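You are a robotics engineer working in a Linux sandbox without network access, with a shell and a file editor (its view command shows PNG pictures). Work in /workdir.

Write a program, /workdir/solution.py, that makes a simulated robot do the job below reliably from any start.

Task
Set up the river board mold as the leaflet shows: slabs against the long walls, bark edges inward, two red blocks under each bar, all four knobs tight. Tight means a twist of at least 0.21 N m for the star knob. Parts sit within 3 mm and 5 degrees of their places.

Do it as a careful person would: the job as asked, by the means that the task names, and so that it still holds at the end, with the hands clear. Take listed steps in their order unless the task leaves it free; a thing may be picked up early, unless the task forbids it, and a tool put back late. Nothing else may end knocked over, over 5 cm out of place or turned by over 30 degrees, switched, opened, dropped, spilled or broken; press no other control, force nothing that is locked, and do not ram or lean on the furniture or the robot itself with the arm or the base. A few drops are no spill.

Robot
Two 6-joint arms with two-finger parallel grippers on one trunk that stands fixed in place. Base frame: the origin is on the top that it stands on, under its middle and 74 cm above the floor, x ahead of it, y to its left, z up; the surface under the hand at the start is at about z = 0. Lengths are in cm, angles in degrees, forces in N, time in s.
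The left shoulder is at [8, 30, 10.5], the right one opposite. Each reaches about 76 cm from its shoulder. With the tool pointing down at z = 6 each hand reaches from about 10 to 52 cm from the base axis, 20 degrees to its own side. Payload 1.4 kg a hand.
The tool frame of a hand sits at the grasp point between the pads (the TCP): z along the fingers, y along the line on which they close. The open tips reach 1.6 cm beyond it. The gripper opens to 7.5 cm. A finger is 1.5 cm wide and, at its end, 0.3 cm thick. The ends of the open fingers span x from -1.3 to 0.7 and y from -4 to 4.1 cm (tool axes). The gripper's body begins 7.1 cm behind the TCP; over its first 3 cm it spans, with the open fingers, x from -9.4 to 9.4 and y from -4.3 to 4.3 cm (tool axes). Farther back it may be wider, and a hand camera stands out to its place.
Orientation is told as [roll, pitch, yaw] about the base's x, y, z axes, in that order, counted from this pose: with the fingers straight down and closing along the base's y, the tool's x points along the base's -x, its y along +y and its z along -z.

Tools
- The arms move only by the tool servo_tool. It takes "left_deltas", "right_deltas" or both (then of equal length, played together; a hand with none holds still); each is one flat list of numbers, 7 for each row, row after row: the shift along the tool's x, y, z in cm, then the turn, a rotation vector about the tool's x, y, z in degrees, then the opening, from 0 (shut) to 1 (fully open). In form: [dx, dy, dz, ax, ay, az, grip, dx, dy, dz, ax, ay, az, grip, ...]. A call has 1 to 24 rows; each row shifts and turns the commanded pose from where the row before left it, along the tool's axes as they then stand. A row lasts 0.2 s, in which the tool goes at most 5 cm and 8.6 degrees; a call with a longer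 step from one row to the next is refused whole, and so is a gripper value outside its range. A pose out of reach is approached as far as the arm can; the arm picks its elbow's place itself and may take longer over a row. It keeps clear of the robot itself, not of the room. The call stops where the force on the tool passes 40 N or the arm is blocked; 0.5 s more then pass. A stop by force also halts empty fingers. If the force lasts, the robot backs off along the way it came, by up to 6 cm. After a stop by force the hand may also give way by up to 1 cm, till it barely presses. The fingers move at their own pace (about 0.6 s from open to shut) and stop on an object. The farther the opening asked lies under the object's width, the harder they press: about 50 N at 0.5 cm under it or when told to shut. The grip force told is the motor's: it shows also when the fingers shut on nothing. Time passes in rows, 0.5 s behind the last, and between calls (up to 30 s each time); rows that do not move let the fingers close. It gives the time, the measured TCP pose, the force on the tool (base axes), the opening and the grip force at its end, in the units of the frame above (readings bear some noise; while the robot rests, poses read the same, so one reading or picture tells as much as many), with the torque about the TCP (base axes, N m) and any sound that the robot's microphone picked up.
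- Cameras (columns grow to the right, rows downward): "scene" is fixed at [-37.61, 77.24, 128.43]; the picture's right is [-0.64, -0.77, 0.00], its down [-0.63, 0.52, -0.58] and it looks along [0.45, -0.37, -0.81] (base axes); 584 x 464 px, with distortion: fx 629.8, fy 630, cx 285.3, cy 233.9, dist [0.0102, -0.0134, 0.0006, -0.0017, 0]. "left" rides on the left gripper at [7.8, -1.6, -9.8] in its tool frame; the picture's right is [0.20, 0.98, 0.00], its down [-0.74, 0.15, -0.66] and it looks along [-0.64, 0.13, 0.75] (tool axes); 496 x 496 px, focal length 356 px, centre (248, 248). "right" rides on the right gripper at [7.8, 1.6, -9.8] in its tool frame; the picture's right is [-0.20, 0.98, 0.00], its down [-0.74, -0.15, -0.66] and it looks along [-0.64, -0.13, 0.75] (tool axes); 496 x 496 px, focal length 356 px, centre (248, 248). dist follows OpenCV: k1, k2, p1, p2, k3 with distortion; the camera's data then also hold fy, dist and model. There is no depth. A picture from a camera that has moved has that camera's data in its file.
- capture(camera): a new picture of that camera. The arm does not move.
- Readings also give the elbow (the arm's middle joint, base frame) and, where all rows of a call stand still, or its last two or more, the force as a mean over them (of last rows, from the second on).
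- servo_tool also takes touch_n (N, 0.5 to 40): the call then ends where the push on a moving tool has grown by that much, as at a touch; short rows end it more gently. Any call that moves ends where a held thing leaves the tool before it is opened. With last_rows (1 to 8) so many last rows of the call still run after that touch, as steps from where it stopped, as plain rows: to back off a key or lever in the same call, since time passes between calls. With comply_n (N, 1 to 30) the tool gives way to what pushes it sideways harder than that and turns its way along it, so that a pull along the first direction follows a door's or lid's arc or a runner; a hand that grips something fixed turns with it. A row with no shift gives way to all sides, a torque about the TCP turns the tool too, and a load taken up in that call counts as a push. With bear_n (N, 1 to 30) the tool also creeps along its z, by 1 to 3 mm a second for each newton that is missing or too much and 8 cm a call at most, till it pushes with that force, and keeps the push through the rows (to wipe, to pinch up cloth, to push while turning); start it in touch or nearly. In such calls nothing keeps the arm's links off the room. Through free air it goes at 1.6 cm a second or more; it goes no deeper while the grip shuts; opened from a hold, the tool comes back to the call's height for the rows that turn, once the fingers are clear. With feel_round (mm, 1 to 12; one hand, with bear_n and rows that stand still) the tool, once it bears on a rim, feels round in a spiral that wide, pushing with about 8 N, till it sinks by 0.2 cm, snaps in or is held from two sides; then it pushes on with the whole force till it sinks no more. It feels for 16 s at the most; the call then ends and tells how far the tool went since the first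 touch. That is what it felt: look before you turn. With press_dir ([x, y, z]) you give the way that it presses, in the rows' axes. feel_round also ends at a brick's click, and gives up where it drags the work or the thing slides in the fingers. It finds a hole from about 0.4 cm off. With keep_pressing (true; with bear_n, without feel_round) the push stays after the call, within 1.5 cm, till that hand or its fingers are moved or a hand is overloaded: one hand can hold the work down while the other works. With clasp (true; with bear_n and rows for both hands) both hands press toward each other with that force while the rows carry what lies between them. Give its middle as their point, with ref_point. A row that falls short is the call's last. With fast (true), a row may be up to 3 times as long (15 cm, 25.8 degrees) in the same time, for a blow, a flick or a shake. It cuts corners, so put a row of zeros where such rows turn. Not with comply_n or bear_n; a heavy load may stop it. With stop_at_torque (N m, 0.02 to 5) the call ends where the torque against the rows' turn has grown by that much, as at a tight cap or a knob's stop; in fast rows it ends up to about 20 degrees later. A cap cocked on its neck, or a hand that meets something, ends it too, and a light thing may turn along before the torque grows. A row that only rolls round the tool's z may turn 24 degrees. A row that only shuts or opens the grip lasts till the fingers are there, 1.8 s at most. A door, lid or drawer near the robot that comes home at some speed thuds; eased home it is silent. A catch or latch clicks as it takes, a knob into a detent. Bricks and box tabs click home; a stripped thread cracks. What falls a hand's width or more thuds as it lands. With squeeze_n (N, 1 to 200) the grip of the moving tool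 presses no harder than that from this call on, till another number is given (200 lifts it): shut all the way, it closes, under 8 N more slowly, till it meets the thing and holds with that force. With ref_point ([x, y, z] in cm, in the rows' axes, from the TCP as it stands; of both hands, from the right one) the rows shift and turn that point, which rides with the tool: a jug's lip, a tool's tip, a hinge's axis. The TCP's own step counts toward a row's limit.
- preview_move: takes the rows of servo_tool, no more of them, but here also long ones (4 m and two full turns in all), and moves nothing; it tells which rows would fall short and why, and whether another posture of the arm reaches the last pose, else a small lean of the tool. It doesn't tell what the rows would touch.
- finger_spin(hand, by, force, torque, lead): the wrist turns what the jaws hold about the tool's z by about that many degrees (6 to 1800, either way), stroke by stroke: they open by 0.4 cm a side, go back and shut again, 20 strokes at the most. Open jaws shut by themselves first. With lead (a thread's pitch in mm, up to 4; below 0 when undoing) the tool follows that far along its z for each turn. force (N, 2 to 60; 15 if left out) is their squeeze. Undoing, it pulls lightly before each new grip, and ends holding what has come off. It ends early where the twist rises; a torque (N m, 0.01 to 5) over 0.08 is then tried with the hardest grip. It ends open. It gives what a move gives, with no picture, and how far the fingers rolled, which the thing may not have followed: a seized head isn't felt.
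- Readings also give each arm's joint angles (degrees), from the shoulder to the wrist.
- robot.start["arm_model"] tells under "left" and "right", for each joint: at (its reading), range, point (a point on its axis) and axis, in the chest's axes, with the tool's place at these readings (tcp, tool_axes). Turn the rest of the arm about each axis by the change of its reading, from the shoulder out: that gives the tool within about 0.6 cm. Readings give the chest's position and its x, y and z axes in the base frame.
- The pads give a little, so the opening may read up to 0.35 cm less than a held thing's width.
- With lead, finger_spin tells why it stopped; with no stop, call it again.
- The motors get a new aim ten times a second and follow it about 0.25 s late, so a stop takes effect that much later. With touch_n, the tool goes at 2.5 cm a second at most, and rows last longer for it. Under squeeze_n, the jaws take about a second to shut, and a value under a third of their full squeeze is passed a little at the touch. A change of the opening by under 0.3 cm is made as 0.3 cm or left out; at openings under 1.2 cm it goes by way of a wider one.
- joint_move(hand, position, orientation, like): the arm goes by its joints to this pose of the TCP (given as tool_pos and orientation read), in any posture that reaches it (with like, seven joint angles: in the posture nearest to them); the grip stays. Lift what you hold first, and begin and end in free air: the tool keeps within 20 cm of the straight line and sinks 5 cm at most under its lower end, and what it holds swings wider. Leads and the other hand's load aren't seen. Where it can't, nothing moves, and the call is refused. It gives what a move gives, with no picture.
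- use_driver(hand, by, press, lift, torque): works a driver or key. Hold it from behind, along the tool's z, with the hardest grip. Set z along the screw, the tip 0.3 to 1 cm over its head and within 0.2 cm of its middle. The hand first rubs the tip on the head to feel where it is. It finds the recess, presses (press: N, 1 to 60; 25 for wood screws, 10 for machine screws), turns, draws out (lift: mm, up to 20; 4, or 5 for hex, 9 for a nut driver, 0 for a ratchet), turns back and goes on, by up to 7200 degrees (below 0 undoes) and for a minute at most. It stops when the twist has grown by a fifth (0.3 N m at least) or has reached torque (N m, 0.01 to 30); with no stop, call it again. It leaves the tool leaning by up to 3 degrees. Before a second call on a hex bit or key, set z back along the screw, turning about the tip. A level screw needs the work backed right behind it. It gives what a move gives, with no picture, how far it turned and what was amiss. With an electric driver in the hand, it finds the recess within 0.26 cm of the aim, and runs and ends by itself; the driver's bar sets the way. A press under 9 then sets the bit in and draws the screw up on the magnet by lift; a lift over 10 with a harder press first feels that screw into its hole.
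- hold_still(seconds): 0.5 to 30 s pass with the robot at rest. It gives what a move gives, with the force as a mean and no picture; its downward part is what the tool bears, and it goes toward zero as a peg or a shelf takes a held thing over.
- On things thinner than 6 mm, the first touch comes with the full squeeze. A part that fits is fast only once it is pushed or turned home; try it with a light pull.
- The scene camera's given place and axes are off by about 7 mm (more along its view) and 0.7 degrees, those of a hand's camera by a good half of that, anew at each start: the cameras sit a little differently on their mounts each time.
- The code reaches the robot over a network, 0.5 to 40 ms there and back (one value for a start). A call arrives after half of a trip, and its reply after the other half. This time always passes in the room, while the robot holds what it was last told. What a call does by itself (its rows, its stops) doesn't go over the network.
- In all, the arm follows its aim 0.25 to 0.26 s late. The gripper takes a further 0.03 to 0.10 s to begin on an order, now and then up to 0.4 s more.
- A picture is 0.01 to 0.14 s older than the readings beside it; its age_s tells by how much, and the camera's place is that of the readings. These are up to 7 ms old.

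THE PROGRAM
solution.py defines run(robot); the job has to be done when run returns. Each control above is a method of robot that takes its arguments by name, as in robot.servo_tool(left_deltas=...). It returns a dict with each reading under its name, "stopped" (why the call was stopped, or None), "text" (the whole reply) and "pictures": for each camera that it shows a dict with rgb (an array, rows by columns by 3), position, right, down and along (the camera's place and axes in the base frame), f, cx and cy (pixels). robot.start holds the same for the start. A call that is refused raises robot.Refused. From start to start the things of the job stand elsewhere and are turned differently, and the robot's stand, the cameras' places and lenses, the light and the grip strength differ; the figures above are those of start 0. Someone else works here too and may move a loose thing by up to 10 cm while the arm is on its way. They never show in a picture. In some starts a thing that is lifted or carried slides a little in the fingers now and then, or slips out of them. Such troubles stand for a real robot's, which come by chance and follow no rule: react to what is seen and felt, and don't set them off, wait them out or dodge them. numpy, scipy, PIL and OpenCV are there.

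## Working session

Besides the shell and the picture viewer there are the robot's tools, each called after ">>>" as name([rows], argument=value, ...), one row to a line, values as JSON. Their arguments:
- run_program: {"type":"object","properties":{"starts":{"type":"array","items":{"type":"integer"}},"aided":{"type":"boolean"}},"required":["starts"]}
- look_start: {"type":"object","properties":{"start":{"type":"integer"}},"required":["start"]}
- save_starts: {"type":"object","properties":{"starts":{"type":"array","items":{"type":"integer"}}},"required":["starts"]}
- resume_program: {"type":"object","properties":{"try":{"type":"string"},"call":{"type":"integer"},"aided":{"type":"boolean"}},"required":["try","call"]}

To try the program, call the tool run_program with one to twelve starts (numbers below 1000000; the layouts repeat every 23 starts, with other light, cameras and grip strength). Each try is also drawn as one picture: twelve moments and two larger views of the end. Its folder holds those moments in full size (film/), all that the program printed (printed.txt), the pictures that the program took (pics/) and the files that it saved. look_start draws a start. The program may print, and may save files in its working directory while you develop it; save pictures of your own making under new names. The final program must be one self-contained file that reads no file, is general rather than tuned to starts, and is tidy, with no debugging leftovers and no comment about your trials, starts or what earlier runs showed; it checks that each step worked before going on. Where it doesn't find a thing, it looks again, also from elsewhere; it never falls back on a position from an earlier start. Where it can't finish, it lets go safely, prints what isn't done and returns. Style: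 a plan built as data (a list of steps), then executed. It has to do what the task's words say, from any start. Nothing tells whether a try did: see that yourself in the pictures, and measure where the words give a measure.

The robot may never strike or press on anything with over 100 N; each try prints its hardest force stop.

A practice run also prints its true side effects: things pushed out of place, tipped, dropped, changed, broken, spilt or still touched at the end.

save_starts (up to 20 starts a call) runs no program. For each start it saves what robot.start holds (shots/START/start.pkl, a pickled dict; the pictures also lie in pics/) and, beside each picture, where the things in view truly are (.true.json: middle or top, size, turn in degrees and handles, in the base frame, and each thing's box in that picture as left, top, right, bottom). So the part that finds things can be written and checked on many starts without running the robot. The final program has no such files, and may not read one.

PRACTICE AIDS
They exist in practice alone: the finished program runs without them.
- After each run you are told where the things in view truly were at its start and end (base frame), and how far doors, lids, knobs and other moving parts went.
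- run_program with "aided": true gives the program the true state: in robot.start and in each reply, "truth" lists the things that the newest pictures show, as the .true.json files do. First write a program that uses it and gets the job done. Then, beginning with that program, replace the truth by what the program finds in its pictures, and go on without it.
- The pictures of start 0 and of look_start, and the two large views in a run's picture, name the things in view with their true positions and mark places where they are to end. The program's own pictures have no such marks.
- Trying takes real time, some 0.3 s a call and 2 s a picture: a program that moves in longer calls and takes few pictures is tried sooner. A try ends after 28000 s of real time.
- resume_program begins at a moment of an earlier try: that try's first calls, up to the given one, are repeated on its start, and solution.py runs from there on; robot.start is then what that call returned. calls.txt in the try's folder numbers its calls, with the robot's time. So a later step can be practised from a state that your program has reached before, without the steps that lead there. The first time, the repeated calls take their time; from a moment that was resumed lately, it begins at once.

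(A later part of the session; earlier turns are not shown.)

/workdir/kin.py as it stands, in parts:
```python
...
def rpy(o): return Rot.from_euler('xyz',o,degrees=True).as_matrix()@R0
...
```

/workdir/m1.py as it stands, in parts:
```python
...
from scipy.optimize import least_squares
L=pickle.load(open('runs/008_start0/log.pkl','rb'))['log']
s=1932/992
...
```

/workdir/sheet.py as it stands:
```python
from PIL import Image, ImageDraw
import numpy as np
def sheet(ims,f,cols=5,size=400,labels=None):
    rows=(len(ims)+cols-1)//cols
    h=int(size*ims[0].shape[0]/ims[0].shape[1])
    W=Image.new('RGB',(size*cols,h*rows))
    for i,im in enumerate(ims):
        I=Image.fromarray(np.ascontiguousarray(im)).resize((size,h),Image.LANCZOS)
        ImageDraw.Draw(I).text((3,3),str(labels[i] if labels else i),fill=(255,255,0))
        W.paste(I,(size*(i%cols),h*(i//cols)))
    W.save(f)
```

>>> run_program(starts=[1])

```text
start 1: the program ran to its end; ended at 103 s after 40 calls; force stops 0; side effects: none; picture: runs/010_start1/film.png
truly, at the start (base frame, cm): mold base middle [31.7, 29.6, 3.8], turned -86.0 degrees; long white wall middle [31.4, 50.7, 1.5], turned -1.0 degrees; yellow end wall middle [32.6, 72.9, 1.5], turned -81.0 degrees; clamp bar middle [35.3, 61.8, 0.5], turned -86.0 degrees; long white wall middle [37.7, 56.3, 1.5], turned 5.0 degrees; yellow end wall middle [39.5, 66.8, 1.5], turned -82.0 degrees; clamp bar middle [37.7, -3.7, 0.5], turned -88.0 degrees; dark walnut slab middle [31.9, 9.4, 0.9], turned -180.0 degrees; pale maple slab middle [35.0, 2.6, 0.9], turned 180.0 degrees; red block middle [20.9, -6.3, 0.6], turned 102.0 degrees; red block middle [28.5, -14.6, 0.6], turned -113.0 degrees; red block middle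 [49.5, 3.7, 0.6], turned 85.0 degrees; red block middle [43.2, -15.1, 0.6], turned -48.0 degrees; star knob middle [23.0, 72.8, 1.0], turned -83.0 degrees; star knob middle [40.4, 80.3, 1.0], turned 66.0 degrees; star knob middle [11.8, -17.8, 1.0], turned -79.0 degrees
truly, at the end (base frame, cm): mold base middle [31.7, 29.6, 3.8], turned -86.0 degrees; long white wall middle [31.4, 50.7, 1.5], turned -1.0 degrees; yellow end wall middle [32.6, 72.9, 1.5], turned -81.0 degrees; clamp bar middle [35.3, 61.8, 0.5], turned -86.0 degrees; long white wall middle [37.7, 56.3, 1.5], turned 5.0 degrees; yellow end wall middle [39.5, 66.8, 1.5], turned -82.0 degrees; clamp bar middle [37.7, -3.7, 0.5], turned -88.0 degrees; dark walnut slab middle [31.9, 9.4, 0.9], turned -180.0 degrees; pale maple slab middle [35.0, 2.6, 0.9], turned 180.0 degrees; red block middle [20.9, -6.3, 0.6], turned 102.0 degrees; red block middle [28.5, -14.6, 0.6], turned -113.0 degrees; red block middle [49.5, 3.7, 0.6], turned 85.0 degrees; red block middle [43.2, -15.1, 0.6], turned -48.0 degrees; star knob middle [23.0, 72.8, 1.0], turned -83.0 degrees; star knob middle [40.4, 80.3, 1.0], turned 66.0 degrees; star knob middle [11.8, -17.8, 1.0], turned -79.0 degrees
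plain mean [-0.05  0.06 -0.12  0.11  0.19  0.03 -0.06  0.06  0.24 -0.11  0.12 -0.02]
plain  std [0.17 0.13 0.28 0.4  0.51 0.21 0.26 0.45 0.72 0.46 0.4  0.34]
plain  max [0.31 0.22 0.68 0.63 1.21 0.31 0.42 0.67 1.24 0.74 0.63 0.48]
d1 mean [-0.06 -0.03 -0.08  0.05  0.15 -0.01  0.09  0.02  0.19 -0.07  0.06  0.07]
d1  std [0.08 0.05 0.06 0.04 0.12 0.12 0.09 0.14 0.22 0.09 0.04 0.14]
d1  max [0.2  0.1  0.15 0.11 0.28 0.24 0.21 0.26 0.5  0.2  0.11 0.24]
d2 mean [-0.08 -0.02 -0.04  0.02  0.23  0.09  0.04  0.03  0.08  0.11  0.02  0.13]
d2  std [0.07 0.08 0.05 0.08 0.11 0.08 0.14 0.13 0.17 0.1  0.08 0.17]
d2  max [0.16 0.13 0.14 0.2  0.38 0.23 0.23 0.27 0.39 0.25 0.2  0.39]
d3 mean [-0.08 -0.04 -0.08  0.01  0.22  0.03  0.07  0.04  0.17  0.    0.02  0.1 ]
d3  std [0.06 0.07 0.06 0.09 0.08 0.09 0.11 0.15 0.2  0.17 0.08 0.13]
d3  max [0.13 0.13 0.18 0.16 0.32 0.18 0.18 0.34 0.52 0.28 0.16 0.36]
```

```bash
cd /workdir; python3 -c "
import pickle,numpy as np,cv2
from kin import *
from sheet import sheet
L=pickle.load(open('runs/010_start1/log.pkl','rb'))['log']
ims=[]
for l in L:
    im=cv2.resize((255*(l['pic']['rgb']/255.)**0.6).astype('uint8'),None,fx=2,fy=2,interpolation=cv2.INTER_CUBIC)
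    p=l['pic'];R=rpy(l['r']['left_orientation']);t=np.array(l['r']['left_tool_pos'])
    A=np.array([p['right'],p['down'],p['along']])
    for x in range(-10,11,2):
      for z in range(-14,3,2):
        X=[x,0,z] if len(ims)!=1 else [0,x,z]
        Y=A@(R@X+t-p['position']);u=2*(Y[:2]/Y[2]*p['f']+248)
        cv2.circle(im,tuple(int(a) for a in u),4 if x==0 and z==0 else 2,(255,0,0) if x==0 or z==0 else (0,255,0),-1)
    ims.append(im[::-1,::-1][150:,200:850])
sheet(ims,'view/a.png',cols=3,size=620)
"
```

```text
(no output)
```

View /workdir/view/a.png

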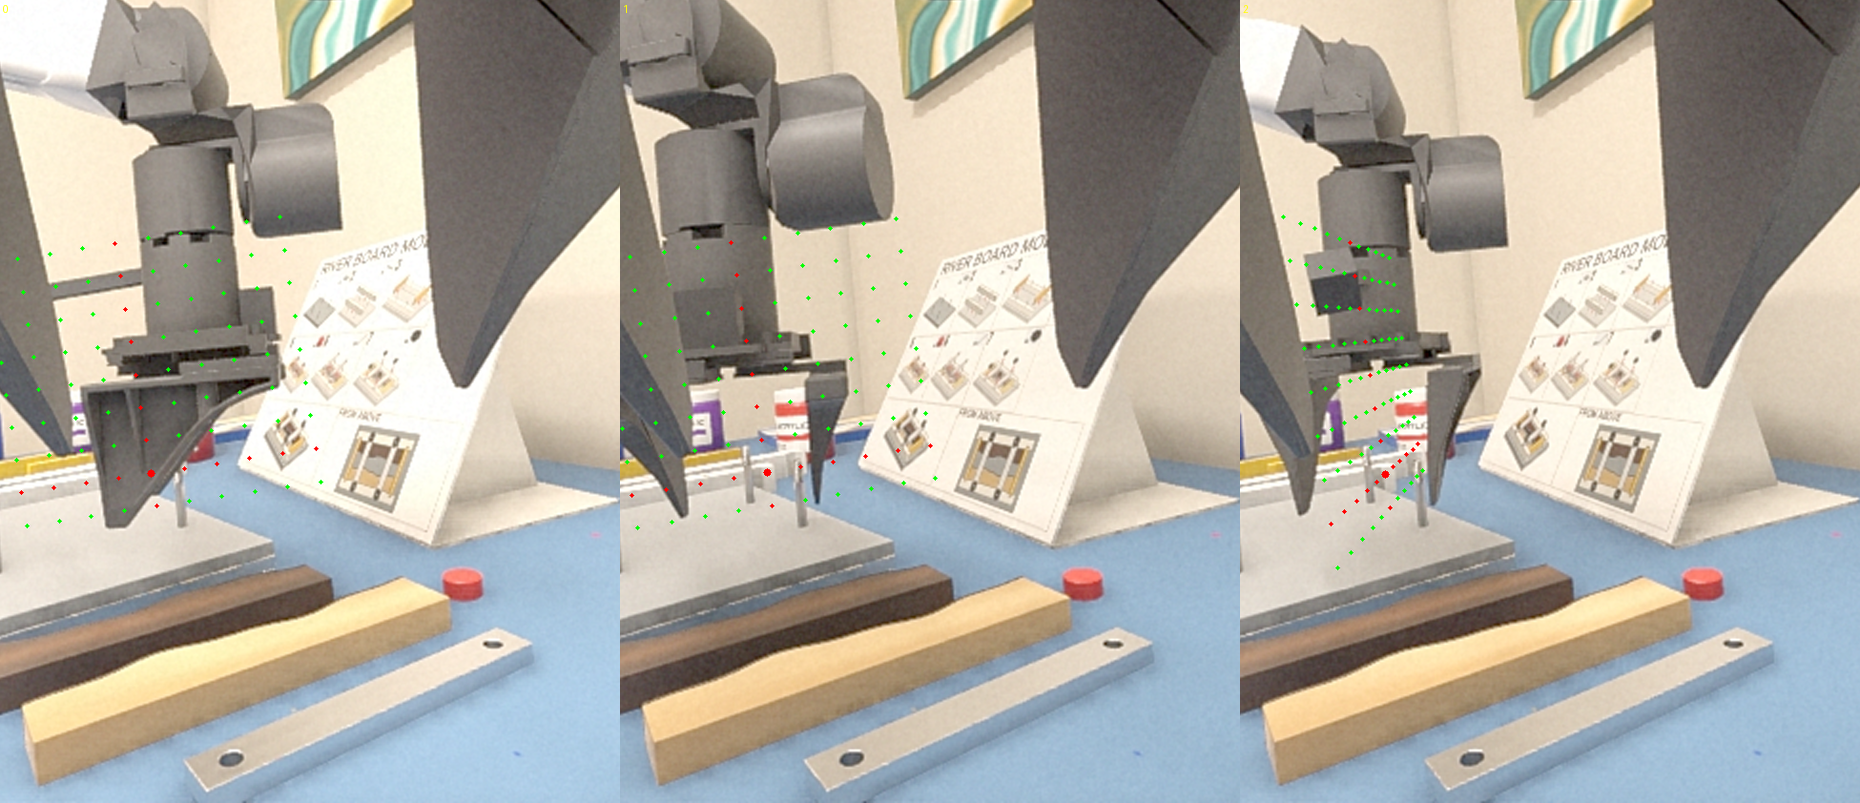

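```bash
mkdir -p /workdir/src; cd /workdir/src; cat > p1_geometry.py <<'EOF'
"""Sets up the river board mold: long walls, end walls, slabs, blocks, bars and knobs.

Lengths are in cm, angles in radians unless a name says otherwise, poses are 4 x 4 matrices.
"""
import itertools
from collections import namedtuple

import cv2
import numpy as np
from scipy.spatial.transform import Rotation

rad = np.radians


# ---------------------------------------------------------------- poses

def turn(vector):
    """The rotation matrix of a rotation vector."""
    return cv2.Rodrigues(np.asarray(vector, float))[0]


def turn_vector(matrix):
    return Rotation.from_matrix(matrix).as_rotvec()


def pose(x=0.0, y=0.0, z=0.0, roll=0.0, pitch=0.0, yaw=0.0):
    cr, sr, cp, sp, cy, sy = np.cos(roll), np.sin(roll), np.cos(pitch), np.sin(pitch), np.cos(yaw), np.sin(yaw)
    return np.array([[cy * cp, cy * sp * sr - sy * cr, cy * sp * cr + sy * sr, x],
                     [sy * cp, sy * sp * sr + cy * cr, sy * sp * cr - cy * sr, y],
                     [-sp, cp * sr, cp * cr, z],
                     [0, 0, 0, 1.0]])


def numbers(T):
    """The arguments of pose() that give T."""
    return np.array([*T[:3, 3], np.arctan2(T[2, 1], T[2, 2]), -np.arcsin(np.clip(T[2, 0], -1, 1)), heading(T)])


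def heading(T):
    return np.arctan2(T[1, 0], T[0, 0])


def frame(matrix, origin):
    T = np.eye(4)
    T[:3, :3], T[:3, 3] = matrix, origin
    return T


def inverse(T):
    return frame(T[:3, :3].T, -T[:3, :3].T @ T[:3, 3])


def carry(T, points):
    return np.asarray(points) @ T[:3, :3].T + T[:3, 3]


def raised(T, height):
    return pose(z=height) @ T


def hinge(point, axis, angle):
    matrix = turn(axis * angle)
    return frame(matrix, point - matrix @ point)


def blend(A, B, share):
    matrix = A[:3, :3] @ turn(share * turn_vector(A[:3, :3].T @ B[:3, :3]))
    return frame(matrix, A[:3, 3] + share * (B[:3, 3] - A[:3, 3]))


def apart(A, B):
    """The distance and the angle between two poses."""
    return np.linalg.norm(A[:3, 3] - B[:3, 3]), np.linalg.norm(turn_vector(A[:3, :3].T @ B[:3, :3]))


def wrap(angle, period=2 * np.pi):
    return (angle + period / 2) % period - period / 2


def cross(a, b):
    return a[..., [1, 2, 0]] * b[..., [2, 0, 1]] - a[..., [2, 0, 1]] * b[..., [1, 2, 0]]


DOWN = np.diag([-1.0, 1.0, -1.0, 1.0])


class Chain:
    """The kinematics of one arm, from the robot's own model."""

    JOINTS = [0, 1, 3, 4, 5, 6]

    def __init__(self, start, hand):
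        model, chest = start["arm_model"][hand], np.array(start["chest position"])
        self.home = rad(np.array(model["at"])[self.JOINTS])
        self.limits = rad(np.array(model["range"])[self.JOINTS])
        self.points = np.array(model["point"])[self.JOINTS] + chest
        axes = np.array(model["axis"])[self.JOINTS]
        self.axes = axes / np.linalg.norm(axes, axis=1, keepdims=True)
        self.tool = frame(Rotation.from_matrix(np.array(model["tool_axes"]).T).as_matrix(), model["tcp"] + chest)
        self.foot = self.points[0, :2]

    def forward(self, q):
        """The tool's pose, and a point and the axis of each joint."""
        T, points, axes = np.eye(4), np.empty((6, 3)), np.empty((6, 3))
        for i in range(6):
            points[i], axes[i] = carry(T, self.points[i]), T[:3, :3] @ self.axes[i]
            T = T @ hinge(self.points[i], self.axes[i], q[i] - self.home[i])
        return T @ self.tool, points, axes

    def bearing(self, point):
        return np.arctan2(point[1] - self.foot[1], point[0] - self.foot[0])

    def solve(self, T):
        """The joint angles for a tool pose, and the room that they leave (below 0: out of reach)."""
        q = self.home.copy()
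        bearing = self.bearing(T[:2, 3])
        q[0] = bearing * self.axes[0, 2]
        q[5] = wrap(heading(T @ DOWN) - bearing) * self.axes[5, 2]
        for _ in range(25):
            now, points, axes = self.forward(q)
            miss = np.r_[T[:3, 3] - now[:3, 3], 20 * cv2.Rodrigues(T[:3, :3] @ now[:3, :3].T)[0].ravel()]
            if np.linalg.norm(miss) < 0.01:
                q[5] = wrap(q[5])
                return q, np.minimum(q - self.limits[:, 0], self.limits[:, 1] - q).min()
            J = np.hstack([cross(axes, now[:3, 3] - points), 20 * axes]).T
            step = np.linalg.solve(J.T @ J + 0.3 * np.eye(6), J.T @ miss)
            q += step * min(1, 0.5 / np.abs(step).max())
        return q, -1.0


EOF
cat > p2_shapes.py <<'EOF'
# ---------------------------------------------------------------- the kit

PLATE_TOP, STUD_TOP = 2.4, 7.6
STUD_X, STUD_Y = 6.0, 7.0
WALL_FACE = 5.7
SLOT_X = 11.5

Prism = namedtuple("Prism", "outline bottom top")


def box(length, width):
    return np.array([[-1, -1], [1, -1], [1, 1], [-1, 1]]) * [length / 2, width / 2]


def ring(radius, x=0.0, y=0.0, count=20):
    angles = np.arange(count) * 2 * np.pi / count
    return np.c_[x + radius * np.cos(angles), y + radius * np.sin(angles)]


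class Shape:
    """Upright prisms with holes in the first one's top, and points along their edges."""

    def __init__(self, prisms, holes=(), period=np.pi):
        self.prisms, self.period = prisms, period
        self.outline, self.height = prisms[0].outline, prisms[0].top
        self.low, self.high = self.outline.min(axis=0), self.outline.max(axis=0)
        self.blocks = np.array([[[*p.outline.min(axis=0), p.bottom], [*p.outline.max(axis=0), p.top]] for p in prisms])
        rows = []
        for index, prism in enumerate(prisms):
            rows += self._rim(prism.outline, prism.top, index, False)
            rows += self._rim(prism.outline, prism.bottom, index, True)
            rows += self._corners(prism, index)
        for hole in holes:
            rows += self._rim(hole[::-1], self.height, 0, False)
        self.points, self.tangents, self.fronts, self.backs, self.owner = map(np.array, zip(*rows))

    @staticmethod
    def _sides(outline):
        sides = np.roll(outline, -1, axis=0) - outline
        lengths = np.linalg.norm(sides, axis=1)
        along = np.c_[sides / lengths[:, None], np.zeros(len(sides))]
        return sides, lengths, along, np.c_[along[:, 1], -along[:, 0], along[:, 2]]

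    def _rim(self, outline, z, index, lower):
        """An edge point shows when its front normal faces the camera and its back normal does not."""
        rows = []
        for start, side, length, along, normal in zip(outline, *self._sides(outline)):
            count = max(1, round(length / 0.45))
            for share in (np.arange(count) + 0.5) / count:
                rows.append(([*(start + share * side), z], along, normal if lower else [0, 0, 1], [0, 0, -1], index))
        return rows

    def _corners(self, prism, index):
        _, _, along, normals = self._sides(prism.outline)
        count = max(2, round((prism.top - prism.bottom) / 0.4))
        heights = prism.bottom + (np.arange(count) + 0.5) / count * (prism.top - prism.bottom)
        return [([*corner, z], [0, 0, 1], normals[a], normals[b], index)
                for i, corner in enumerate(prism.outline) if cross(along[i - 1], along[i])[2] > 0
                for a, b in ((i - 1, i), (i, i - 1)) for z in heights]


def wall_outline():
    notch = [(-12.2, -1.3), (-12.2, -0.6), (-10.8, -0.6), (-10.8, -1.3)]
    return np.array([(-13.5, -1.3), *notch, *[(-x, y) for x, y in notch[::-1]], (13.5, -1.3), (13.5, 1.3), (-13.5, 1.3)])


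def slab_outline(widths):
    """The sawn edge lies on y = +2, the bark edge on the side of -y."""
    xs = np.linspace(-10.7, 10.7, len(widths))
    return np.r_[np.c_[xs, 2.0 - np.array(widths)], [[10.7, 2.0], [-10.7, 2.0]]]


def star_outline():
    angles = np.arange(36) * np.pi / 18
    radii = 1.47 + 0.13 * np.cos(6 * angles)
    return np.c_[radii * np.cos(angles), radii * np.sin(angles)]


WALNUT_WIDTHS = [3.7] * 23
MAPLE_WIDTHS = [3.7] * 23

SHAPES = {
    "base": Shape([Prism(box(30, 20), 0, PLATE_TOP)]
                  + [Prism(ring(0.4, x, y, 12), PLATE_TOP, STUD_TOP - 0.08)
                     for x in (-STUD_X, STUD_X) for y in (-STUD_Y, STUD_Y)]),
    "long wall": Shape([Prism(wall_outline(), 0, 3.0)], [ring(0.5, x, 0, 14) for x in (-STUD_X, STUD_X)], 2 * np.pi),
    "end wall": Shape([Prism(box(12.6, 1.2), 0, 3.0)]),
    "walnut slab": Shape([Prism(slab_outline(WALNUT_WIDTHS), 0, 1.8)], period=2 * np.pi),
    "maple slab": Shape([Prism(slab_outline(MAPLE_WIDTHS), 0, 1.8)], period=2 * np.pi),
    "block": Shape([Prism(ring(1.2, count=28), 0, 1.2)], period=0),
    "bar": Shape([Prism(box(17, 2.2), 0, 1.0)], [ring(0.5, x, 0, 14) for x in (-STUD_Y, STUD_Y)]),
    "knob": Shape([Prism(star_outline(), 0, 1.9)], [ring(0.4, count=12)], np.pi / 3),
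}

# Cross sections of a finger in the tool frame: z, back x, front x, and inner and outer y beyond the opening.
FINGER = np.array([[1.8, -0.7, 0.3, 0.0, 0.25], [-1.0, -2.7, 0.5, 0.0, 0.65],
                   [-4.0, -5.6, 0.8, 0.1, 1.7], [-6.0, -9.4, 0.9, 0.2, 2.3]])


def gripper_hulls(opening):
    """The corners of the convex pieces of the fingers and of their rail, in the tool frame."""
    hulls = [np.array(list(itertools.product((-9.4, 0.9), (-5.0, 5.0), (-9.0, -5.8))))]
    for side in (-1, 1):
        rings = [[(x, side * (opening / 2 + y), z) for x in (back, front) for y in (inner, outer)]
                 for z, back, front, inner, outer in FINGER]
        hulls += [np.array(a + b) for a, b in zip(rings, rings[1:])]
    return hulls


EOF
cat > p3_world.py <<'EOF'
# ---------------------------------------------------------------- pictures and the estimate of the world

class Reading:
    """What the motors of one arm tell."""

    def __init__(self, reply, hand, chain):
        self.hand = hand
        self.tool = pose(*reply[hand + "_tool_pos"], *rad(reply[hand + "_orientation"])) @ DOWN
        self.q = rad(np.array(reply[hand + "_joint angles"])[Chain.JOINTS])
        self.opening = reply[hand + "_grip_width"]
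        self.squeeze = reply[hand + "_grasp_force"]
        self.force = np.array(reply[hand + "_ft_force"])
        _, self.points, self.axes = chain.forward(self.q)


class View:
    """One picture, with the reading of the arm that carries the camera (None for the scene camera)."""

    def __init__(self, picture, reading=None):
        self.reading, self.rgb = reading, picture["rgb"]
        self.f, self.centre = picture["f"], np.array([picture["cx"], picture["cy"]]) - 0.5
        axes = np.array([picture["right"], picture["down"], picture["along"]]).T
        self.told = frame(Rotation.from_matrix(axes).as_matrix(), picture["position"])
        if np.any(picture.get("dist", 0)):
            K = np.array([[self.f, 0, self.centre[0]], [0, self.f, self.centre[1]], [0, 0, 1]])
            self.rgb = cv2.undistort(self.rgb, K, np.asarray(picture["dist"], float))
        self.tone = cv2.GaussianBlur(np.sqrt(self.rgb.astype(np.float32) + 10), (0, 0), 0.6)
        self.clear = np.ones(self.rgb.shape[:2], np.uint8)
        self.glance = np.zeros(6)

    def project(self, camera, points):
        local = carry(inverse(camera), points)
        return local[..., :2] / np.maximum(local[..., 2:], 0.5) * self.f + self.centre

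    def paint(self, image, camera, points, value):
        pixels = np.clip(self.project(camera, points), -3000, 3000)
        cv2.fillConvexPoly(image, cv2.convexHull(np.round(pixels).astype(np.int32)), value)

    def sample(self, image, pixels, outside=0):
        pixels = pixels.astype(np.float32)
        return cv2.remap(image, pixels[..., 0], pixels[..., 1], cv2.INTER_LINEAR, borderValue=outside)

    def edges(self, pixels, normals, reach):
        """Along each normal, the strength and the exact offset of the picture's edges, pixel by pixel."""
        offsets = np.arange(-reach - 2, reach + 3)
        line = pixels[:, None] + normals[:, None] * offsets[None, :, None]
        beside = normals[:, None, ::-1] * [-1, 1]
        tone = sum(self.sample(self.tone, line + k * beside) for k in (-1.2, 0, 1.2)) / 3
        slope = np.linalg.norm(tone[:, 2:] - tone[:, :-2], axis=2)
        before, here, after = slope[:, :-2], slope[:, 1:-1], slope[:, 2:]
        peak = (here >= before) & (here > after) & (self.sample(self.clear, line[:, 2:-2]) > 0)
        shift = 0.5 * (before - after) / np.minimum(before - 2 * here + after, -1e-6)
        return peak * here ** 2 / (here ** 2 + 0.55 ** 2), offsets[2:-2] + np.clip(shift, -0.5, 0.5)


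class Part:
    """A thing of the kit. Its pose counts from its parent: None (the table), the base, or a hand's name."""

    def __init__(self, kind, slot):
        self.kind, self.shape, self.slot = kind, SHAPES[kind], slot
        self.parent, self.known, self.seat = None, False, None


Sight = namedtuple("Sight", "pixels normals jacobian")

# Spreads of the arm's errors: joint offsets, give under gravity, and the camera's mount.
ARM_SPREAD = np.r_[rad([0.5, 0.8, 0.8, 2.0, 2.0, 5.0]), rad([0.5, 0.5, 0.5]), [0.3] * 3, rad([0.4] * 3)]
GLANCE_SPREAD = np.r_[[0.12] * 3, rad([0.35] * 3)]
SCENE_SPREAD = np.r_[0.6, 0.6, 1.0, rad([0.6] * 3)]


class World:
    """A Kalman filter over the errors of the arms and cameras and the poses of all parts."""

    def __init__(self, kinds):
        spreads = []

        def slot(spread):
            spreads.extend(spread)
            return np.arange(len(spreads) - len(spread), len(spreads))

        self.slots = {"left": slot(ARM_SPREAD), "right": slot(ARM_SPREAD), "scene": slot(SCENE_SPREAD)}
        self.glance = slot(GLANCE_SPREAD)
        self.parts = [Part(kind, slot(np.zeros(6))) for kind in kinds]
        self.base = self.parts[0]
        self.x, self.P = np.zeros(len(spreads)), np.diag(np.square(spreads))
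        self.random = np.random.default_rng(1)

    def reset(self, slot, values, spread):
        self.x[slot] = values
        self.P[slot, :] = self.P[:, slot] = 0
        self.loosen(slot, spread)

    def loosen(self, slot, spread):
        self.P[slot, slot] += np.square(spread)

    def put(self, part, parent, T, spread):
        part.parent, part.known = parent, True
        self.reset(part.slot, numbers(T), spread)

    def arm_error(self, hand, points, axes, x):
        """The motion that takes the tool from where it is read to where it is."""
        values = x[self.slots[hand]]
        angles = values[:6].copy()
        angles[1:4] += values[6:9] * cross(axes[1:4], points[5] - points[1:4])[:, 2] / 30
        T = np.eye(4)
        for point, axis, angle in zip(points, axes, angles):
            T = T @ hinge(point, axis, angle)
        return T

    def tool(self, reading, x=None):
        x = self.x if x is None else x
        return self.arm_error(reading.hand, reading.points, reading.axes, x) @ reading.tool @ pose(*x[self.glance])

    def camera(self, view, x=None):
        x = self.x if x is None else x
        if view.reading is None:
            return view.told @ pose(*x[self.slots["scene"]])
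        mount = inverse(view.reading.tool) @ view.told @ pose(*x[self.slots[view.reading.hand][9:]])
        return self.tool(view.reading, x) @ mount

    def place(self, part, reading=None, x=None):
        """The pose of a part in the base frame; a held part needs the reading of its arm."""
        x = self.x if x is None else x
        T = pose(*x[part.slot])
        if isinstance(part.parent, str):
            return self.tool(reading, x) @ DOWN @ T
        return T if part.parent is None else self.place(part.parent, None, x) @ T

    def in_view(self, view):
        hand = view.reading and view.reading.hand
        return [p for p in self.parts if p.known and (not isinstance(p.parent, str) or p.parent == hand)]

    def open(self, view):
        """Begins the work on a picture: each has a small error of its own, and the gripper hides some of it."""
        self.reset(self.glance, 0, GLANCE_SPREAD)
        view.clear[:] = 1
        if view.reading:
            camera = inverse(self.tool(view.reading)) @ self.camera(view)
            for hull in gripper_hulls(view.reading.opening):
                view.paint(view.clear, camera, hull, 0)
        view.clear = cv2.erode(view.clear, np.ones((9, 9), np.uint8), borderValue=0)

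    def twists(self, function, slot):
        """How a pose moves with each number of the state: velocity of the origin, then of the turn."""
        back, G = inverse(function(self.x)), np.zeros((6, len(self.x)))
        for i in slot:
            x = self.x.copy()
            x[i] += 1e-5
            D = (function(x) @ back - np.eye(4)) * 1e5
            G[:, i] = *D[:3, 3], D[2, 1], D[0, 2], D[1, 0]
        return G

    def hidden(self, view, eye, points, part, owner):
        """Which of a part's points lie behind another prism."""
        hidden = np.zeros(len(points), bool)
        for other in self.in_view(view):
            T = inverse(self.place(other, view.reading))
            start = carry(T, points)
            ray = carry(T, eye) - start + 1e-9
            for index, (low, high) in enumerate(other.shape.blocks):
                a, b = (low + 0.04 - start) / ray, (high - 0.04 - start) / ray
                enter, leave = np.minimum(a, b).max(axis=1), np.maximum(a, b).min(axis=1)
                hidden |= (enter < leave) & (leave > 0.01) & (enter < 1) & ((other is not part) | (owner != index))
        return hidden

    def sight(self, view, parts):
        """The edge points that should show, and how each moves along its normal with the state."""
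        camera = self.camera(view)
        eye = camera[:3, 3]
        own = np.r_[self.slots[view.reading.hand], self.glance] if view.reading else self.slots["scene"]
        camera_twists = self.twists(lambda x: self.camera(view, x), own)
        found = []
        for part in parts:
            shape, T = part.shape, self.place(part, view.reading)
            rays = carry(inverse(T), eye) - shape.points
            rays /= np.linalg.norm(rays, axis=1, keepdims=True)
            margin = np.where(shape.backs[:, 2] < 0, 0.06, 0)
            show = (np.sum(rays * shape.fronts, axis=1) > margin) & (np.sum(rays * shape.backs, axis=1) < 0)
            points = carry(T, shape.points)
            show &= carry(inverse(camera), points)[:, 2] > 3
            show &= view.sample(view.clear, view.project(camera, points)[None])[0] > 0
            show[show] = ~self.hidden(view, eye, points[show], part, shape.owner[show])
            points = points[show]
            local, pixels = carry(inverse(camera), points), view.project(camera, points)
            along = view.project(camera, points + 0.01 * shape.tangents[show] @ T[:3, :3].T) - pixels
            normals = along[:, ::-1] * [1, -1] / (np.linalg.norm(along, axis=1, keepdims=True) + 1e-12)
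            slope = np.c_[normals, -np.sum(normals * local[:, :2], axis=1) / local[:, 2]] * view.f / local[:, 2:]
            slope = slope @ camera[:3, :3].T
            moved = np.r_[part.slot, own if isinstance(part.parent, str) else self.base.slot]
            twists = self.twists(lambda x: self.place(part, view.reading, x), moved) - camera_twists
            found.append((pixels, normals, np.c_[slope, cross(points, slope)] @ twists))
        return Sight(*map(np.concatenate, zip(*found)))

    def search(self, view, sight, root):
        """The change of the state, in units of its spread, that lays most edge points on edges of the picture."""
        U, S, Vt = np.linalg.svd(sight.jacobian @ root, full_matrices=False)
        keep = max(1, np.sum(S > 0.3 * np.sqrt(len(U))))
        moves, typical = U[:, :keep] * S[:keep], S[:keep] / np.sqrt(len(U))
        reach = int(np.clip(3 * np.linalg.norm(moves, axis=1).max(), 6, 70))
        strength, _ = view.edges(sight.pixels, sight.normals, reach)
        some = np.arange(len(moves))[::1 + len(moves) // 250]
        moves, strength, rows = moves[some], strength[some].astype(np.float32), np.arange(len(some))
        guesses, scale = np.zeros((1, keep)), 1.1
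        for blur in [b for b in (14, 10, 7, 5, 3.5, 2.5, 1.8, 1.3, 1.0) if b < max(0.6 * typical[0], 1.9)]:
            span = np.arange(-int(3 * blur), int(3 * blur) + 1)
            padded = np.pad(strength, ((0, 0), (span[-1], span[-1])))
            score = np.max([np.exp(-0.5 * (s / blur) ** 2) * padded[:, i:i + strength.shape[1]]
                            for i, s in enumerate(span)], axis=0)
            score[:, [0, -1]] = 0
            for _ in range(2):
                children = np.repeat(guesses, 1800 // len(guesses), axis=0)
                guesses = np.r_[guesses, children + scale * self.random.standard_normal(children.shape)]
                columns = np.clip(np.rint(guesses @ moves.T).astype(int) + reach, 0, 2 * reach)
                merit = score[rows, columns].mean(axis=1) - 0.004 * np.sum(guesses ** 2, axis=1)
                guesses = guesses[np.argsort(-merit)[:60]]
                scale = np.minimum(0.5, 0.5 * blur / typical)
        return guesses[0] @ Vt[:keep]

    def match(self, view, parts, least=0.45, few=14):
        """Fits the parts' edges to the picture and returns the share that agrees (None if too few should show).

        The state takes the result over only when that share is at least the one asked for.
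        """
        before = self.x.copy()
        sight = self.sight(view, parts)
        if len(sight.pixels) < few:
            return None
        values, vectors = np.linalg.eigh(self.P)
        root = vectors[:, values > 1e-11] * np.sqrt(values[values > 1e-11])
        change = self.search(view, sight, root)
        for widths in ((3.0, 2.0, 1.5), (1.5, 1.0, 0.8, 0.8)):
            self.x = before + root @ change
            sight = self.sight(view, parts)
            if len(sight.pixels) < few:
                self.x = before
                return None
            J, start = sight.jacobian @ root, change
            strength, offsets = view.edges(sight.pixels, sight.normals, 9)
            rows = np.arange(len(J))
            for width in widths:
                misses = offsets - (J @ (change - start))[:, None]
                weights = strength * np.exp(-0.5 * (misses / width) ** 2)
                best = weights.argmax(axis=1)
                weight = weights[rows, best] / (1.0 + len(J) / 60)
                information = np.eye(len(change)) + J.T @ (J * weight[:, None])
                change = np.linalg.solve(information, J.T @ (weight * (offsets[rows, best] + J @ start)))
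        share = np.mean(np.max((strength > 0.25) * (np.abs(misses) < 1.3), axis=1))
        if share < least:
            self.x = before
        else:
            self.x, self.P = before + root @ change, root @ np.linalg.solve(information, root.T)
        return share


EOF
cat > ../dev.py <<'EOF'
import sys,pickle,glob,time,json
import numpy as np
np.set_printoptions(precision=2,suppress=True,linewidth=220)
_src=''.join(open(f).read() for f in sorted(glob.glob('/workdir/src/p*.py')))
open('/tmp/allsrc.py','w').write(_src)
exec(compile(_src,'/tmp/allsrc.py','exec'))
from sheet import sheet
def overlay(W,view,parts=None,s=2):
    im=cv2.resize(view.rgb,None,fx=s,fy=s,interpolation=cv2.INTER_CUBIC)
    m=cv2.resize(view.clear,None,fx=s,fy=s)==0; im[m]=(im[m]*0.8+[0,0,40]).astype('uint8')
    parts=parts if parts is not None else W.in_view(view)
    if parts:
        S=W.sight(view,parts)
        if len(S.pixels):
            st,off=view.edges(S.pixels,S.normals,4)
            ok=((st>0.25)&(np.abs(off)<1.3)).any(1)
            for p,o in zip(S.pixels,ok): cv2.circle(im,tuple(int(v*16) for v in (p+0.5)*s-0.5),12*s//2+4,(0,255,0) if o else (255,0,255),-1,cv2.LINE_AA,4)
    return im
def truth_pose(t):
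    n=t['name'];x,y,z=t['centre'];a=rad(t['yaw'])
    k={'mold base':'base','long white wall':'long wall','yellow end wall':'end wall','clamp bar':'bar','dark walnut slab':'walnut slab','pale maple slab':'maple slab','red block':'block','star knob':'knob'}.get(n)
    if k in('end wall','bar'): a+=np.pi/2
    return k,pose(x,y,t['foot_top_z'][0],0,0,a)
EOF
cd ..; cat > t1.py <<'EOF'
from dev import *
D=pickle.load(open('runs/008_start0/log.pkl','rb'));L=D['log']
ch={h:Chain(D['start'],h) for h in('left','right')}
T=[truth_pose(t) for t in D['start']['truth']]
T=[t for t in T if t[0] in('base','long wall','end wall','bar','block')]
W=World([k for k,_ in T])
for p,(k,P) in zip(W.parts,T): W.put(p,None,P,[.04,.04,0,0,0,rad(.4)*(k!='block')])
ims=[]
for i,l in enumerate(L):
    h=l['hand'];v=View(l['pic'],Reading(l['r'],h,ch[h]));t=time.time()
    W.open(v)
    n=[(len(W.sight(v,[p]).pixels),j) for j,p in enumerate(W.parts)]
    out=[]
    if h=='right': continue
    for c,j in sorted(n,reverse=True):
        if c>20: s=W.match(v,[W.parts[j]]); out.append(f'{W.parts[j].kind[:4]}{c}:{s or 0:.2f}')
    g=W.x[W.glance]
    print(i,g[:3],np.degrees(g[3:]),' '.join(out),f'{time.time()-t:.1f}s')
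    ims.append(overlay(W,v))
a=W.x[W.slots['left']];print(np.degrees(a[:9]),a[9:12],np.degrees(a[12:]))
sheet([ims[i] for i in (0,5,18,20)],'view/a.png',cols=2,size=800)
EOF
python3 t1.py
```

```text
0 [ 0.    0.05 -0.02] [ 0.18 -0.01 -0.07] base224:0.91 long85:1.00 long57:1.00 0.2s
1 [ 0.02  0.04 -0.05] [ 0.07 -0.07 -0.07] base258:0.96 long96:0.99 long44:1.00 bar23:0.96 0.1s
2 [-0.04  0.05 -0.06] [ 0.07 -0.11 -0.1 ] base238:0.82 long66:0.97 long65:1.00 bar31:0.72 0.1s
3 [-0.06 -0.05  0.  ] [-0.1  -0.12 -0.19] base306:0.74 long22:0.92 0.1s
4 [ 0.13  0.06 -0.03] [ 0.05 -0.11 -0.02] base335:0.81 long178:0.98 long72:0.99 0.1s
5 [-0.14 -0.1  -0.03] [-0.07  0.31 -0.16] base393:0.80 long97:0.97 end 53:0.92 0.1s
6 [-0.01 -0.09 -0.05] [-0.02  0.21  0.26] base306:0.86 long89:0.98 0.1s
7 [ 0.1  -0.06 -0.05] [-0.1  -0.06 -0.01] base341:0.91 0.1s
8 [ 0.02 -0.04 -0.06] [-0.15  0.    0.01] base263:0.92 long57:1.00 0.1s
9 [ 0.1  -0.06 -0.01] [ 0.02 -0.07 -0.27] base323:0.78 0.1s
10 [-0.02 -0.08 -0.  ] [-0.16  0.21 -0.11] base339:0.86 long55:0.92 0.1s
11 [ 0.01 -0.03  0.03] [ 0.28  0.22 -0.07] base261:0.90 long143:0.99 long140:0.99 bar55:0.96 0.2s
12 [-0.07  0.06  0.01] [-0.03 -0.23 -0.05] base200:0.94 long68:1.00 0.1s
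13 [-0.03 -0.09  0.07] [ 0.17 -0.32 -0.14] base268:0.92 long190:0.98 long110:0.95 bar64:0.95 end 42:1.00 0.2s
14 [-0.04  0.03  0.01] [-0.09  0.15  0.14] base244:0.90 long29:1.00 0.1s
15 [-0.12 -0.15 -0.02] [0.19 0.44 0.35] base101:0.97 end 69:0.95 long53:1.00 long35:1.00 0.1s
16 [ 0.27 -0.08 -0.02] [-0.23  0.09 -0.32] base179:0.93 0.1s
17 [-0.22  0.04  0.06] [0.6  0.04 0.08] long241:0.98 long162:0.98 base144:0.90 bar68:0.96 end 33:0.97 0.2s
18 [-0.09 -0.    0.29] [ 0.69 -0.43  0.26] long270:0.87 long157:0.66 bar127:0.72 base109:0.66 end 46:0.88 0.2s
19 [-0.31 -0.08  0.18] [ 0.55 -0.1  -0.08] long209:0.96 bar112:0.92 long92:1.00 end 27:1.00 0.1s
20 [0.07 0.14 0.14] [-0.21  0.45  0.08] long224:0.70 long194:0.73 bar132:0.57 end 59:0.55 0.2s
21 [ 0.14 -0.1   0.15] [ 0.25 -0.29  0.11] bar161:0.65 long127:0.87 long107:0.70 end 43:0.49 0.1s
22 [-0.02 -0.01  0.24] [-0.27  0.65 -0.17] bar101:0.66 end 81:0.51 0.1s
23 [0. 0. 0.] [0. 0. 0.]  0.0s
24 [-0.1  -0.34 -0.02] [ 0.37 -0.09  0.15] end 109:0.84 0.1s
25 [-0.16  0.1   0.08] [ 0.4   0.04 -0.32] long251:0.98 long171:0.98 base136:0.88 bar65:0.97 end 27:1.00 0.2s
26 [ 0.18  0.01 -0.09] [-0.51 -0.37 -0.4 ] base129:0.95 bar26:0.79 0.1s
27 [0.25 0.28 0.07] [-0.74  0.12  0.03] bar138:0.96 base60:0.78 0.1s
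28 [ 0.07 -0.13  0.12] [-0.13  0.46  0.59] bar101:0.94 bloc47:0.74 bloc32:0.96 0.1s
29 [ 0.29 -0.24  0.07] [-0.47  0.36  0.35] bar135:0.66 bloc47:0.62 bloc47:0.68 0.1s
30 [0. 0. 0.] [0. 0. 0.] bar57:0.44 bloc46:0.33 bloc22:0.29 0.1s
31 [ 0.18 -0.03 -0.1 ] [-0.43 -0.29 -0.08] base244:0.84 0.1s
[-1.37 -1.09 -1.24  1.52 -1.6   6.77 -1.17  0.15 -0.18] [-0.03 -0.21 -0.23] [ 0.04  0.05 -0.02]
```

View /workdir/view/a.png

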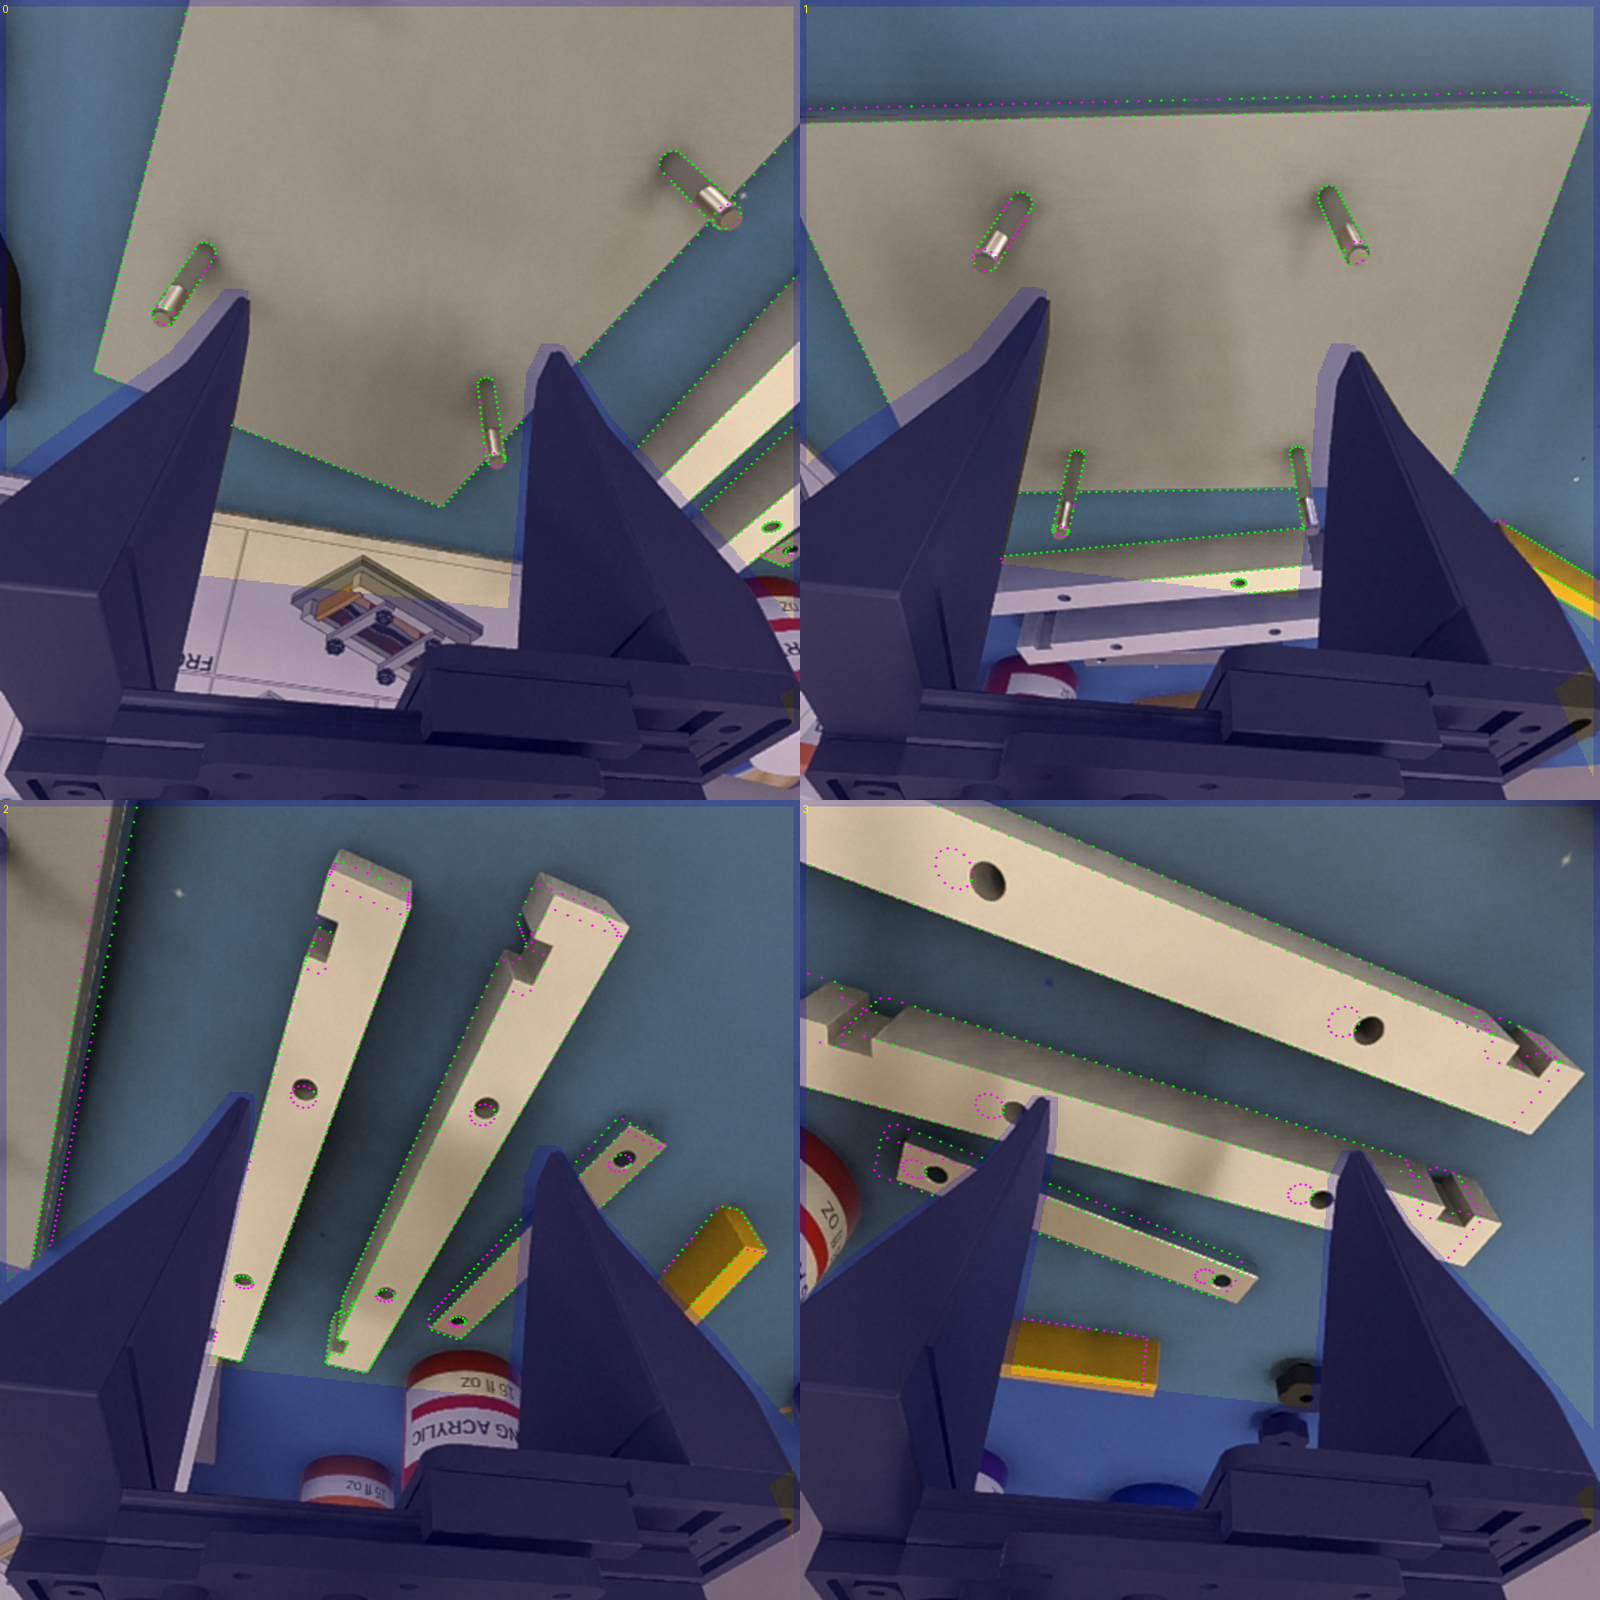

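```bash
cd /workdir; python3 - <<'EOF'
import re
f='src/p3_world.py';s=open(f).read()
s=s.replace("""        some = np.arange(len(moves))[::1 + len(moves) // 250]
        moves, strength, rows = moves[some], strength[some].astype(np.float32), np.arange(len(some))
""","""        leverage = np.linalg.norm(U[:, :keep], axis=1) ** 1.5
        some = np.searchsorted(np.cumsum(leverage), (np.arange(200) + 0.5) / 200 * leverage.sum())
        moves, strength, rows = moves[some], strength[some].astype(np.float32), np.arange(len(some))
""")
s=s.replace("""        share = np.mean(np.max((strength > 0.25) * (np.abs(misses) < 1.3), axis=1))
""","""        leverage = np.sum(J @ np.linalg.inv(np.eye(len(change)) + J.T @ J / 60) * J, axis=1) ** 0.75 + 1e-9
        share = np.average(np.max((strength > 0.25) * (np.abs(misses) < 1.3), axis=1), weights=leverage)
""")
open(f,'w').write(s)
f='src/p2_shapes.py';s=open(f).read()
s=s.replace("(-9.0, -5.8)","(-9.0, -6.7)").replace("[-6.0, -9.4, 0.9, 0.2, 2.3]","[-6.2, -9.4, 0.9, 0.2, 2.3]")
open(f,'w').write(s)
EOF
cat > t2.py <<'EOF'
from dev import *
import dev
from scipy.optimize import least_squares
def measure(run,hand='left'):
    D=pickle.load(open(f'runs/{run}/log.pkl','rb'));L=[l for l in D['log'] if l['hand']==hand]
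    ch={h:Chain(D['start'],h) for h in('left','right')}
    T=[truth_pose(t) for t in D['start']['truth']]
    T=[t for t in T if t[0] in('base','long wall','end wall','bar','block')]
    W=World([k for k,_ in T])
    for p,(k,P) in zip(W.parts,T): W.put(p,None,P,[.03,.03,0,0,0,rad(.3)*(k!='block')])
    dev.GLANCE_SPREAD[:]=np.r_[[.5]*3,rad([1.2]*3)]
    for ps in range(2):
      out=[];ims=[]
      for i,l in enumerate(L):
        v=View(l['pic'],Reading(l['r'],hand,ch[hand]));W.open(v)
        parts=[p for p in W.parts if len(W.sight(v,[p]).pixels)>15]
        if not parts: continue
        s=W.match(v,parts,0.6)
        if not s or s<0.6: print(i,'bad',s); continue
        C=W.camera(v);G=W.twists(lambda x:W.camera(v,x),np.r_[W.slots[hand],W.glance])
        out.append((i,v.reading,v.told,C,G@W.P@G.T,s));ims.append(overlay(W,v))
    return out,W,ims
if __name__=='__main__':
    out,W,ims=measure('008_start0')
    pickle.dump([(i,r.q,r.points,r.axes,r.tool,t,C,S) for i,r,t,C,S,s in out],open('/tmp/cal0.pkl','wb'))
    for i,r,t,C,S,s in out:
        E=C@inverse(t);tc=r.tool[:3,3]
        print(i,'%.2f'%s,np.degrees(r.q).round(),carry(E,tc)-tc,np.degrees(turn_vector(E[:3,:3])),np.degrees(np.sqrt(np.diag(S)[3:])).max().round(2))
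EOF
python3 t2.py
```

```text
0 0.91 [-2. 12. 88. 80. 90. -1.] [-0.4  -0.4   0.68] [-1.71  0.06  7.95] 0.21
1 0.94 [ -2.  -5. 106.  80.  90.  -2.] [-0.42 -0.45  0.63] [-1.7  -0.08  8.04] 0.18
2 0.85 [ -3. -18. 116.  82.  90.  -3.] [-0.35 -0.44  0.62] [-1.82 -0.15  8.1 ] 0.19
3 0.81 [  9.  -7. 108.  80.  90.  39.] [ 0.01 -0.37  0.9 ] [-1.65  0.54  8.32] 0.21
4 0.87 [-14.  -6. 107.  79.  90. -44.] [-0.71 -0.18  0.55] [-1.81 -0.36  8.04] 0.17
5 0.88 [ 4.  2. 99. 79. 90. 64.] [ 0.43 -0.12  0.86] [-1.77  0.36  8.31] 0.17
6 0.86 [ 4.  2. 99. 79. 90. 93.] [0.6  0.09 0.9 ] [-1.84  0.05  7.86] 0.23
7 0.87 [ -7.   2. 100.  79.  90. -97.] [-0.9   0.58  0.67] [-1.28 -0.22  8.05] 0.15
8 0.92 [ -8.   2.  99.  79.  90. -69.] [-0.92  0.16  0.62] [-1.47 -0.31  8.02] 0.17
9 0.79 [ -6.  15.  89.  77.  90. -96.] [-0.96  0.8   0.62] [-1.59 -0.18  8.4 ] 0.21
10 0.86 [ 2. 15. 88. 77. 90. 92.] [0.71 0.31 0.87] [-1.86  0.31  8.22] 0.19
11 0.94 [-2. -8. 94. 79. 90. -2.] [-0.57 -0.38  0.56] [-3.66  0.15  7.44] 0.23
12 0.90 [ -2.   5. 104.  79.  90.  -2.] [-0.25 -0.34  0.69] [-0.75 -0.36  8.37] 0.15
13 0.93 [  6.   4. 100.  79. 105.   6.] [-0.41 -0.46  0.34] [-1.64 -1.92  8.09] 0.17
14 0.95 [-10.   4.  98.  80.  76. -11.] [-0.27 -0.23  0.9 ] [-1.58  1.5   7.72] 0.17
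15 0.99 [-16. -18. 116.  82.  90.  73.] [0.85 0.13 0.89] [-2.49 -0.33  7.99] 0.21
16 0.86 [ 10. -19. 117.  82.  90. -79.] [-1.03  0.59  0.61] [-0.94  0.    8.45] 0.18
17 0.94 [-26.  -0. 102.  79.  90. -26.] [-0.22 -0.4   0.48] [-1.99 -0.7   8.03] 0.21
18 0.86 [-39.  20.  82.  78.  90. -39.] [-0.1  -0.39  0.19] [-1.95 -1.16  8.03] 0.23
19 0.96 [-34.  32.  76.  73.  90. -34.] [-0.22 -0.3   0.24] [-1.9  -0.89  8.29] 0.18
20 0.97 [-39.  32.  68.  79.  90.  50.] [1.01 0.11 0.46] [-2.2  -0.87  7.99] 0.27
21 0.93 [-43.  40.  58.  82.  90. -42.] [-0.04 -0.45  0.06] [-2.02 -1.27  8.1 ] 0.22
22 0.92 [-52.  40.  57.  75.  96.  38.] [ 1.03 -0.03  0.13] [-2.85 -2.87  7.78] 0.43
24 0.98 [-77.   1. 110.  70.  90.  12.] [1.21 0.1  0.21] [-1.5  -1.8   7.97] 0.51
25 0.95 [-26.   0. 102.  78.  90. -26.] [-0.21 -0.34  0.43] [-1.98 -0.67  8.46] 0.2
26 0.92 [29. 21. 80. 78. 90. 29.] [-0.41 -0.32  0.79] [-0.76  0.95  8.49] 0.47
27 0.94 [38. 25. 79. 76. 90. 38.] [-0.38 -0.09  0.54] [-0.08  1.38  8.2 ] 0.39
28 0.87 [ 38.  29.  74.  77.  90. -53.] [-0.75  0.73  0.13] [-0.53  1.13  7.71] 0.54
29 0.84 [ 53.  44.  57.  78.  90. -38.] [-0.95  1.06  0.12] [0.18 0.62 8.27] 0.46
30 0.90 [64. 23. 92. 65. 90.  4.] [-0.87  0.71  0.25] [1.12 1.03 8.14] 0.57
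31 0.83 [30. 12. 89. 79. 90. 29.] [-0.47 -0.38  0.62] [-0.46  0.45  8.06] 0.35
```

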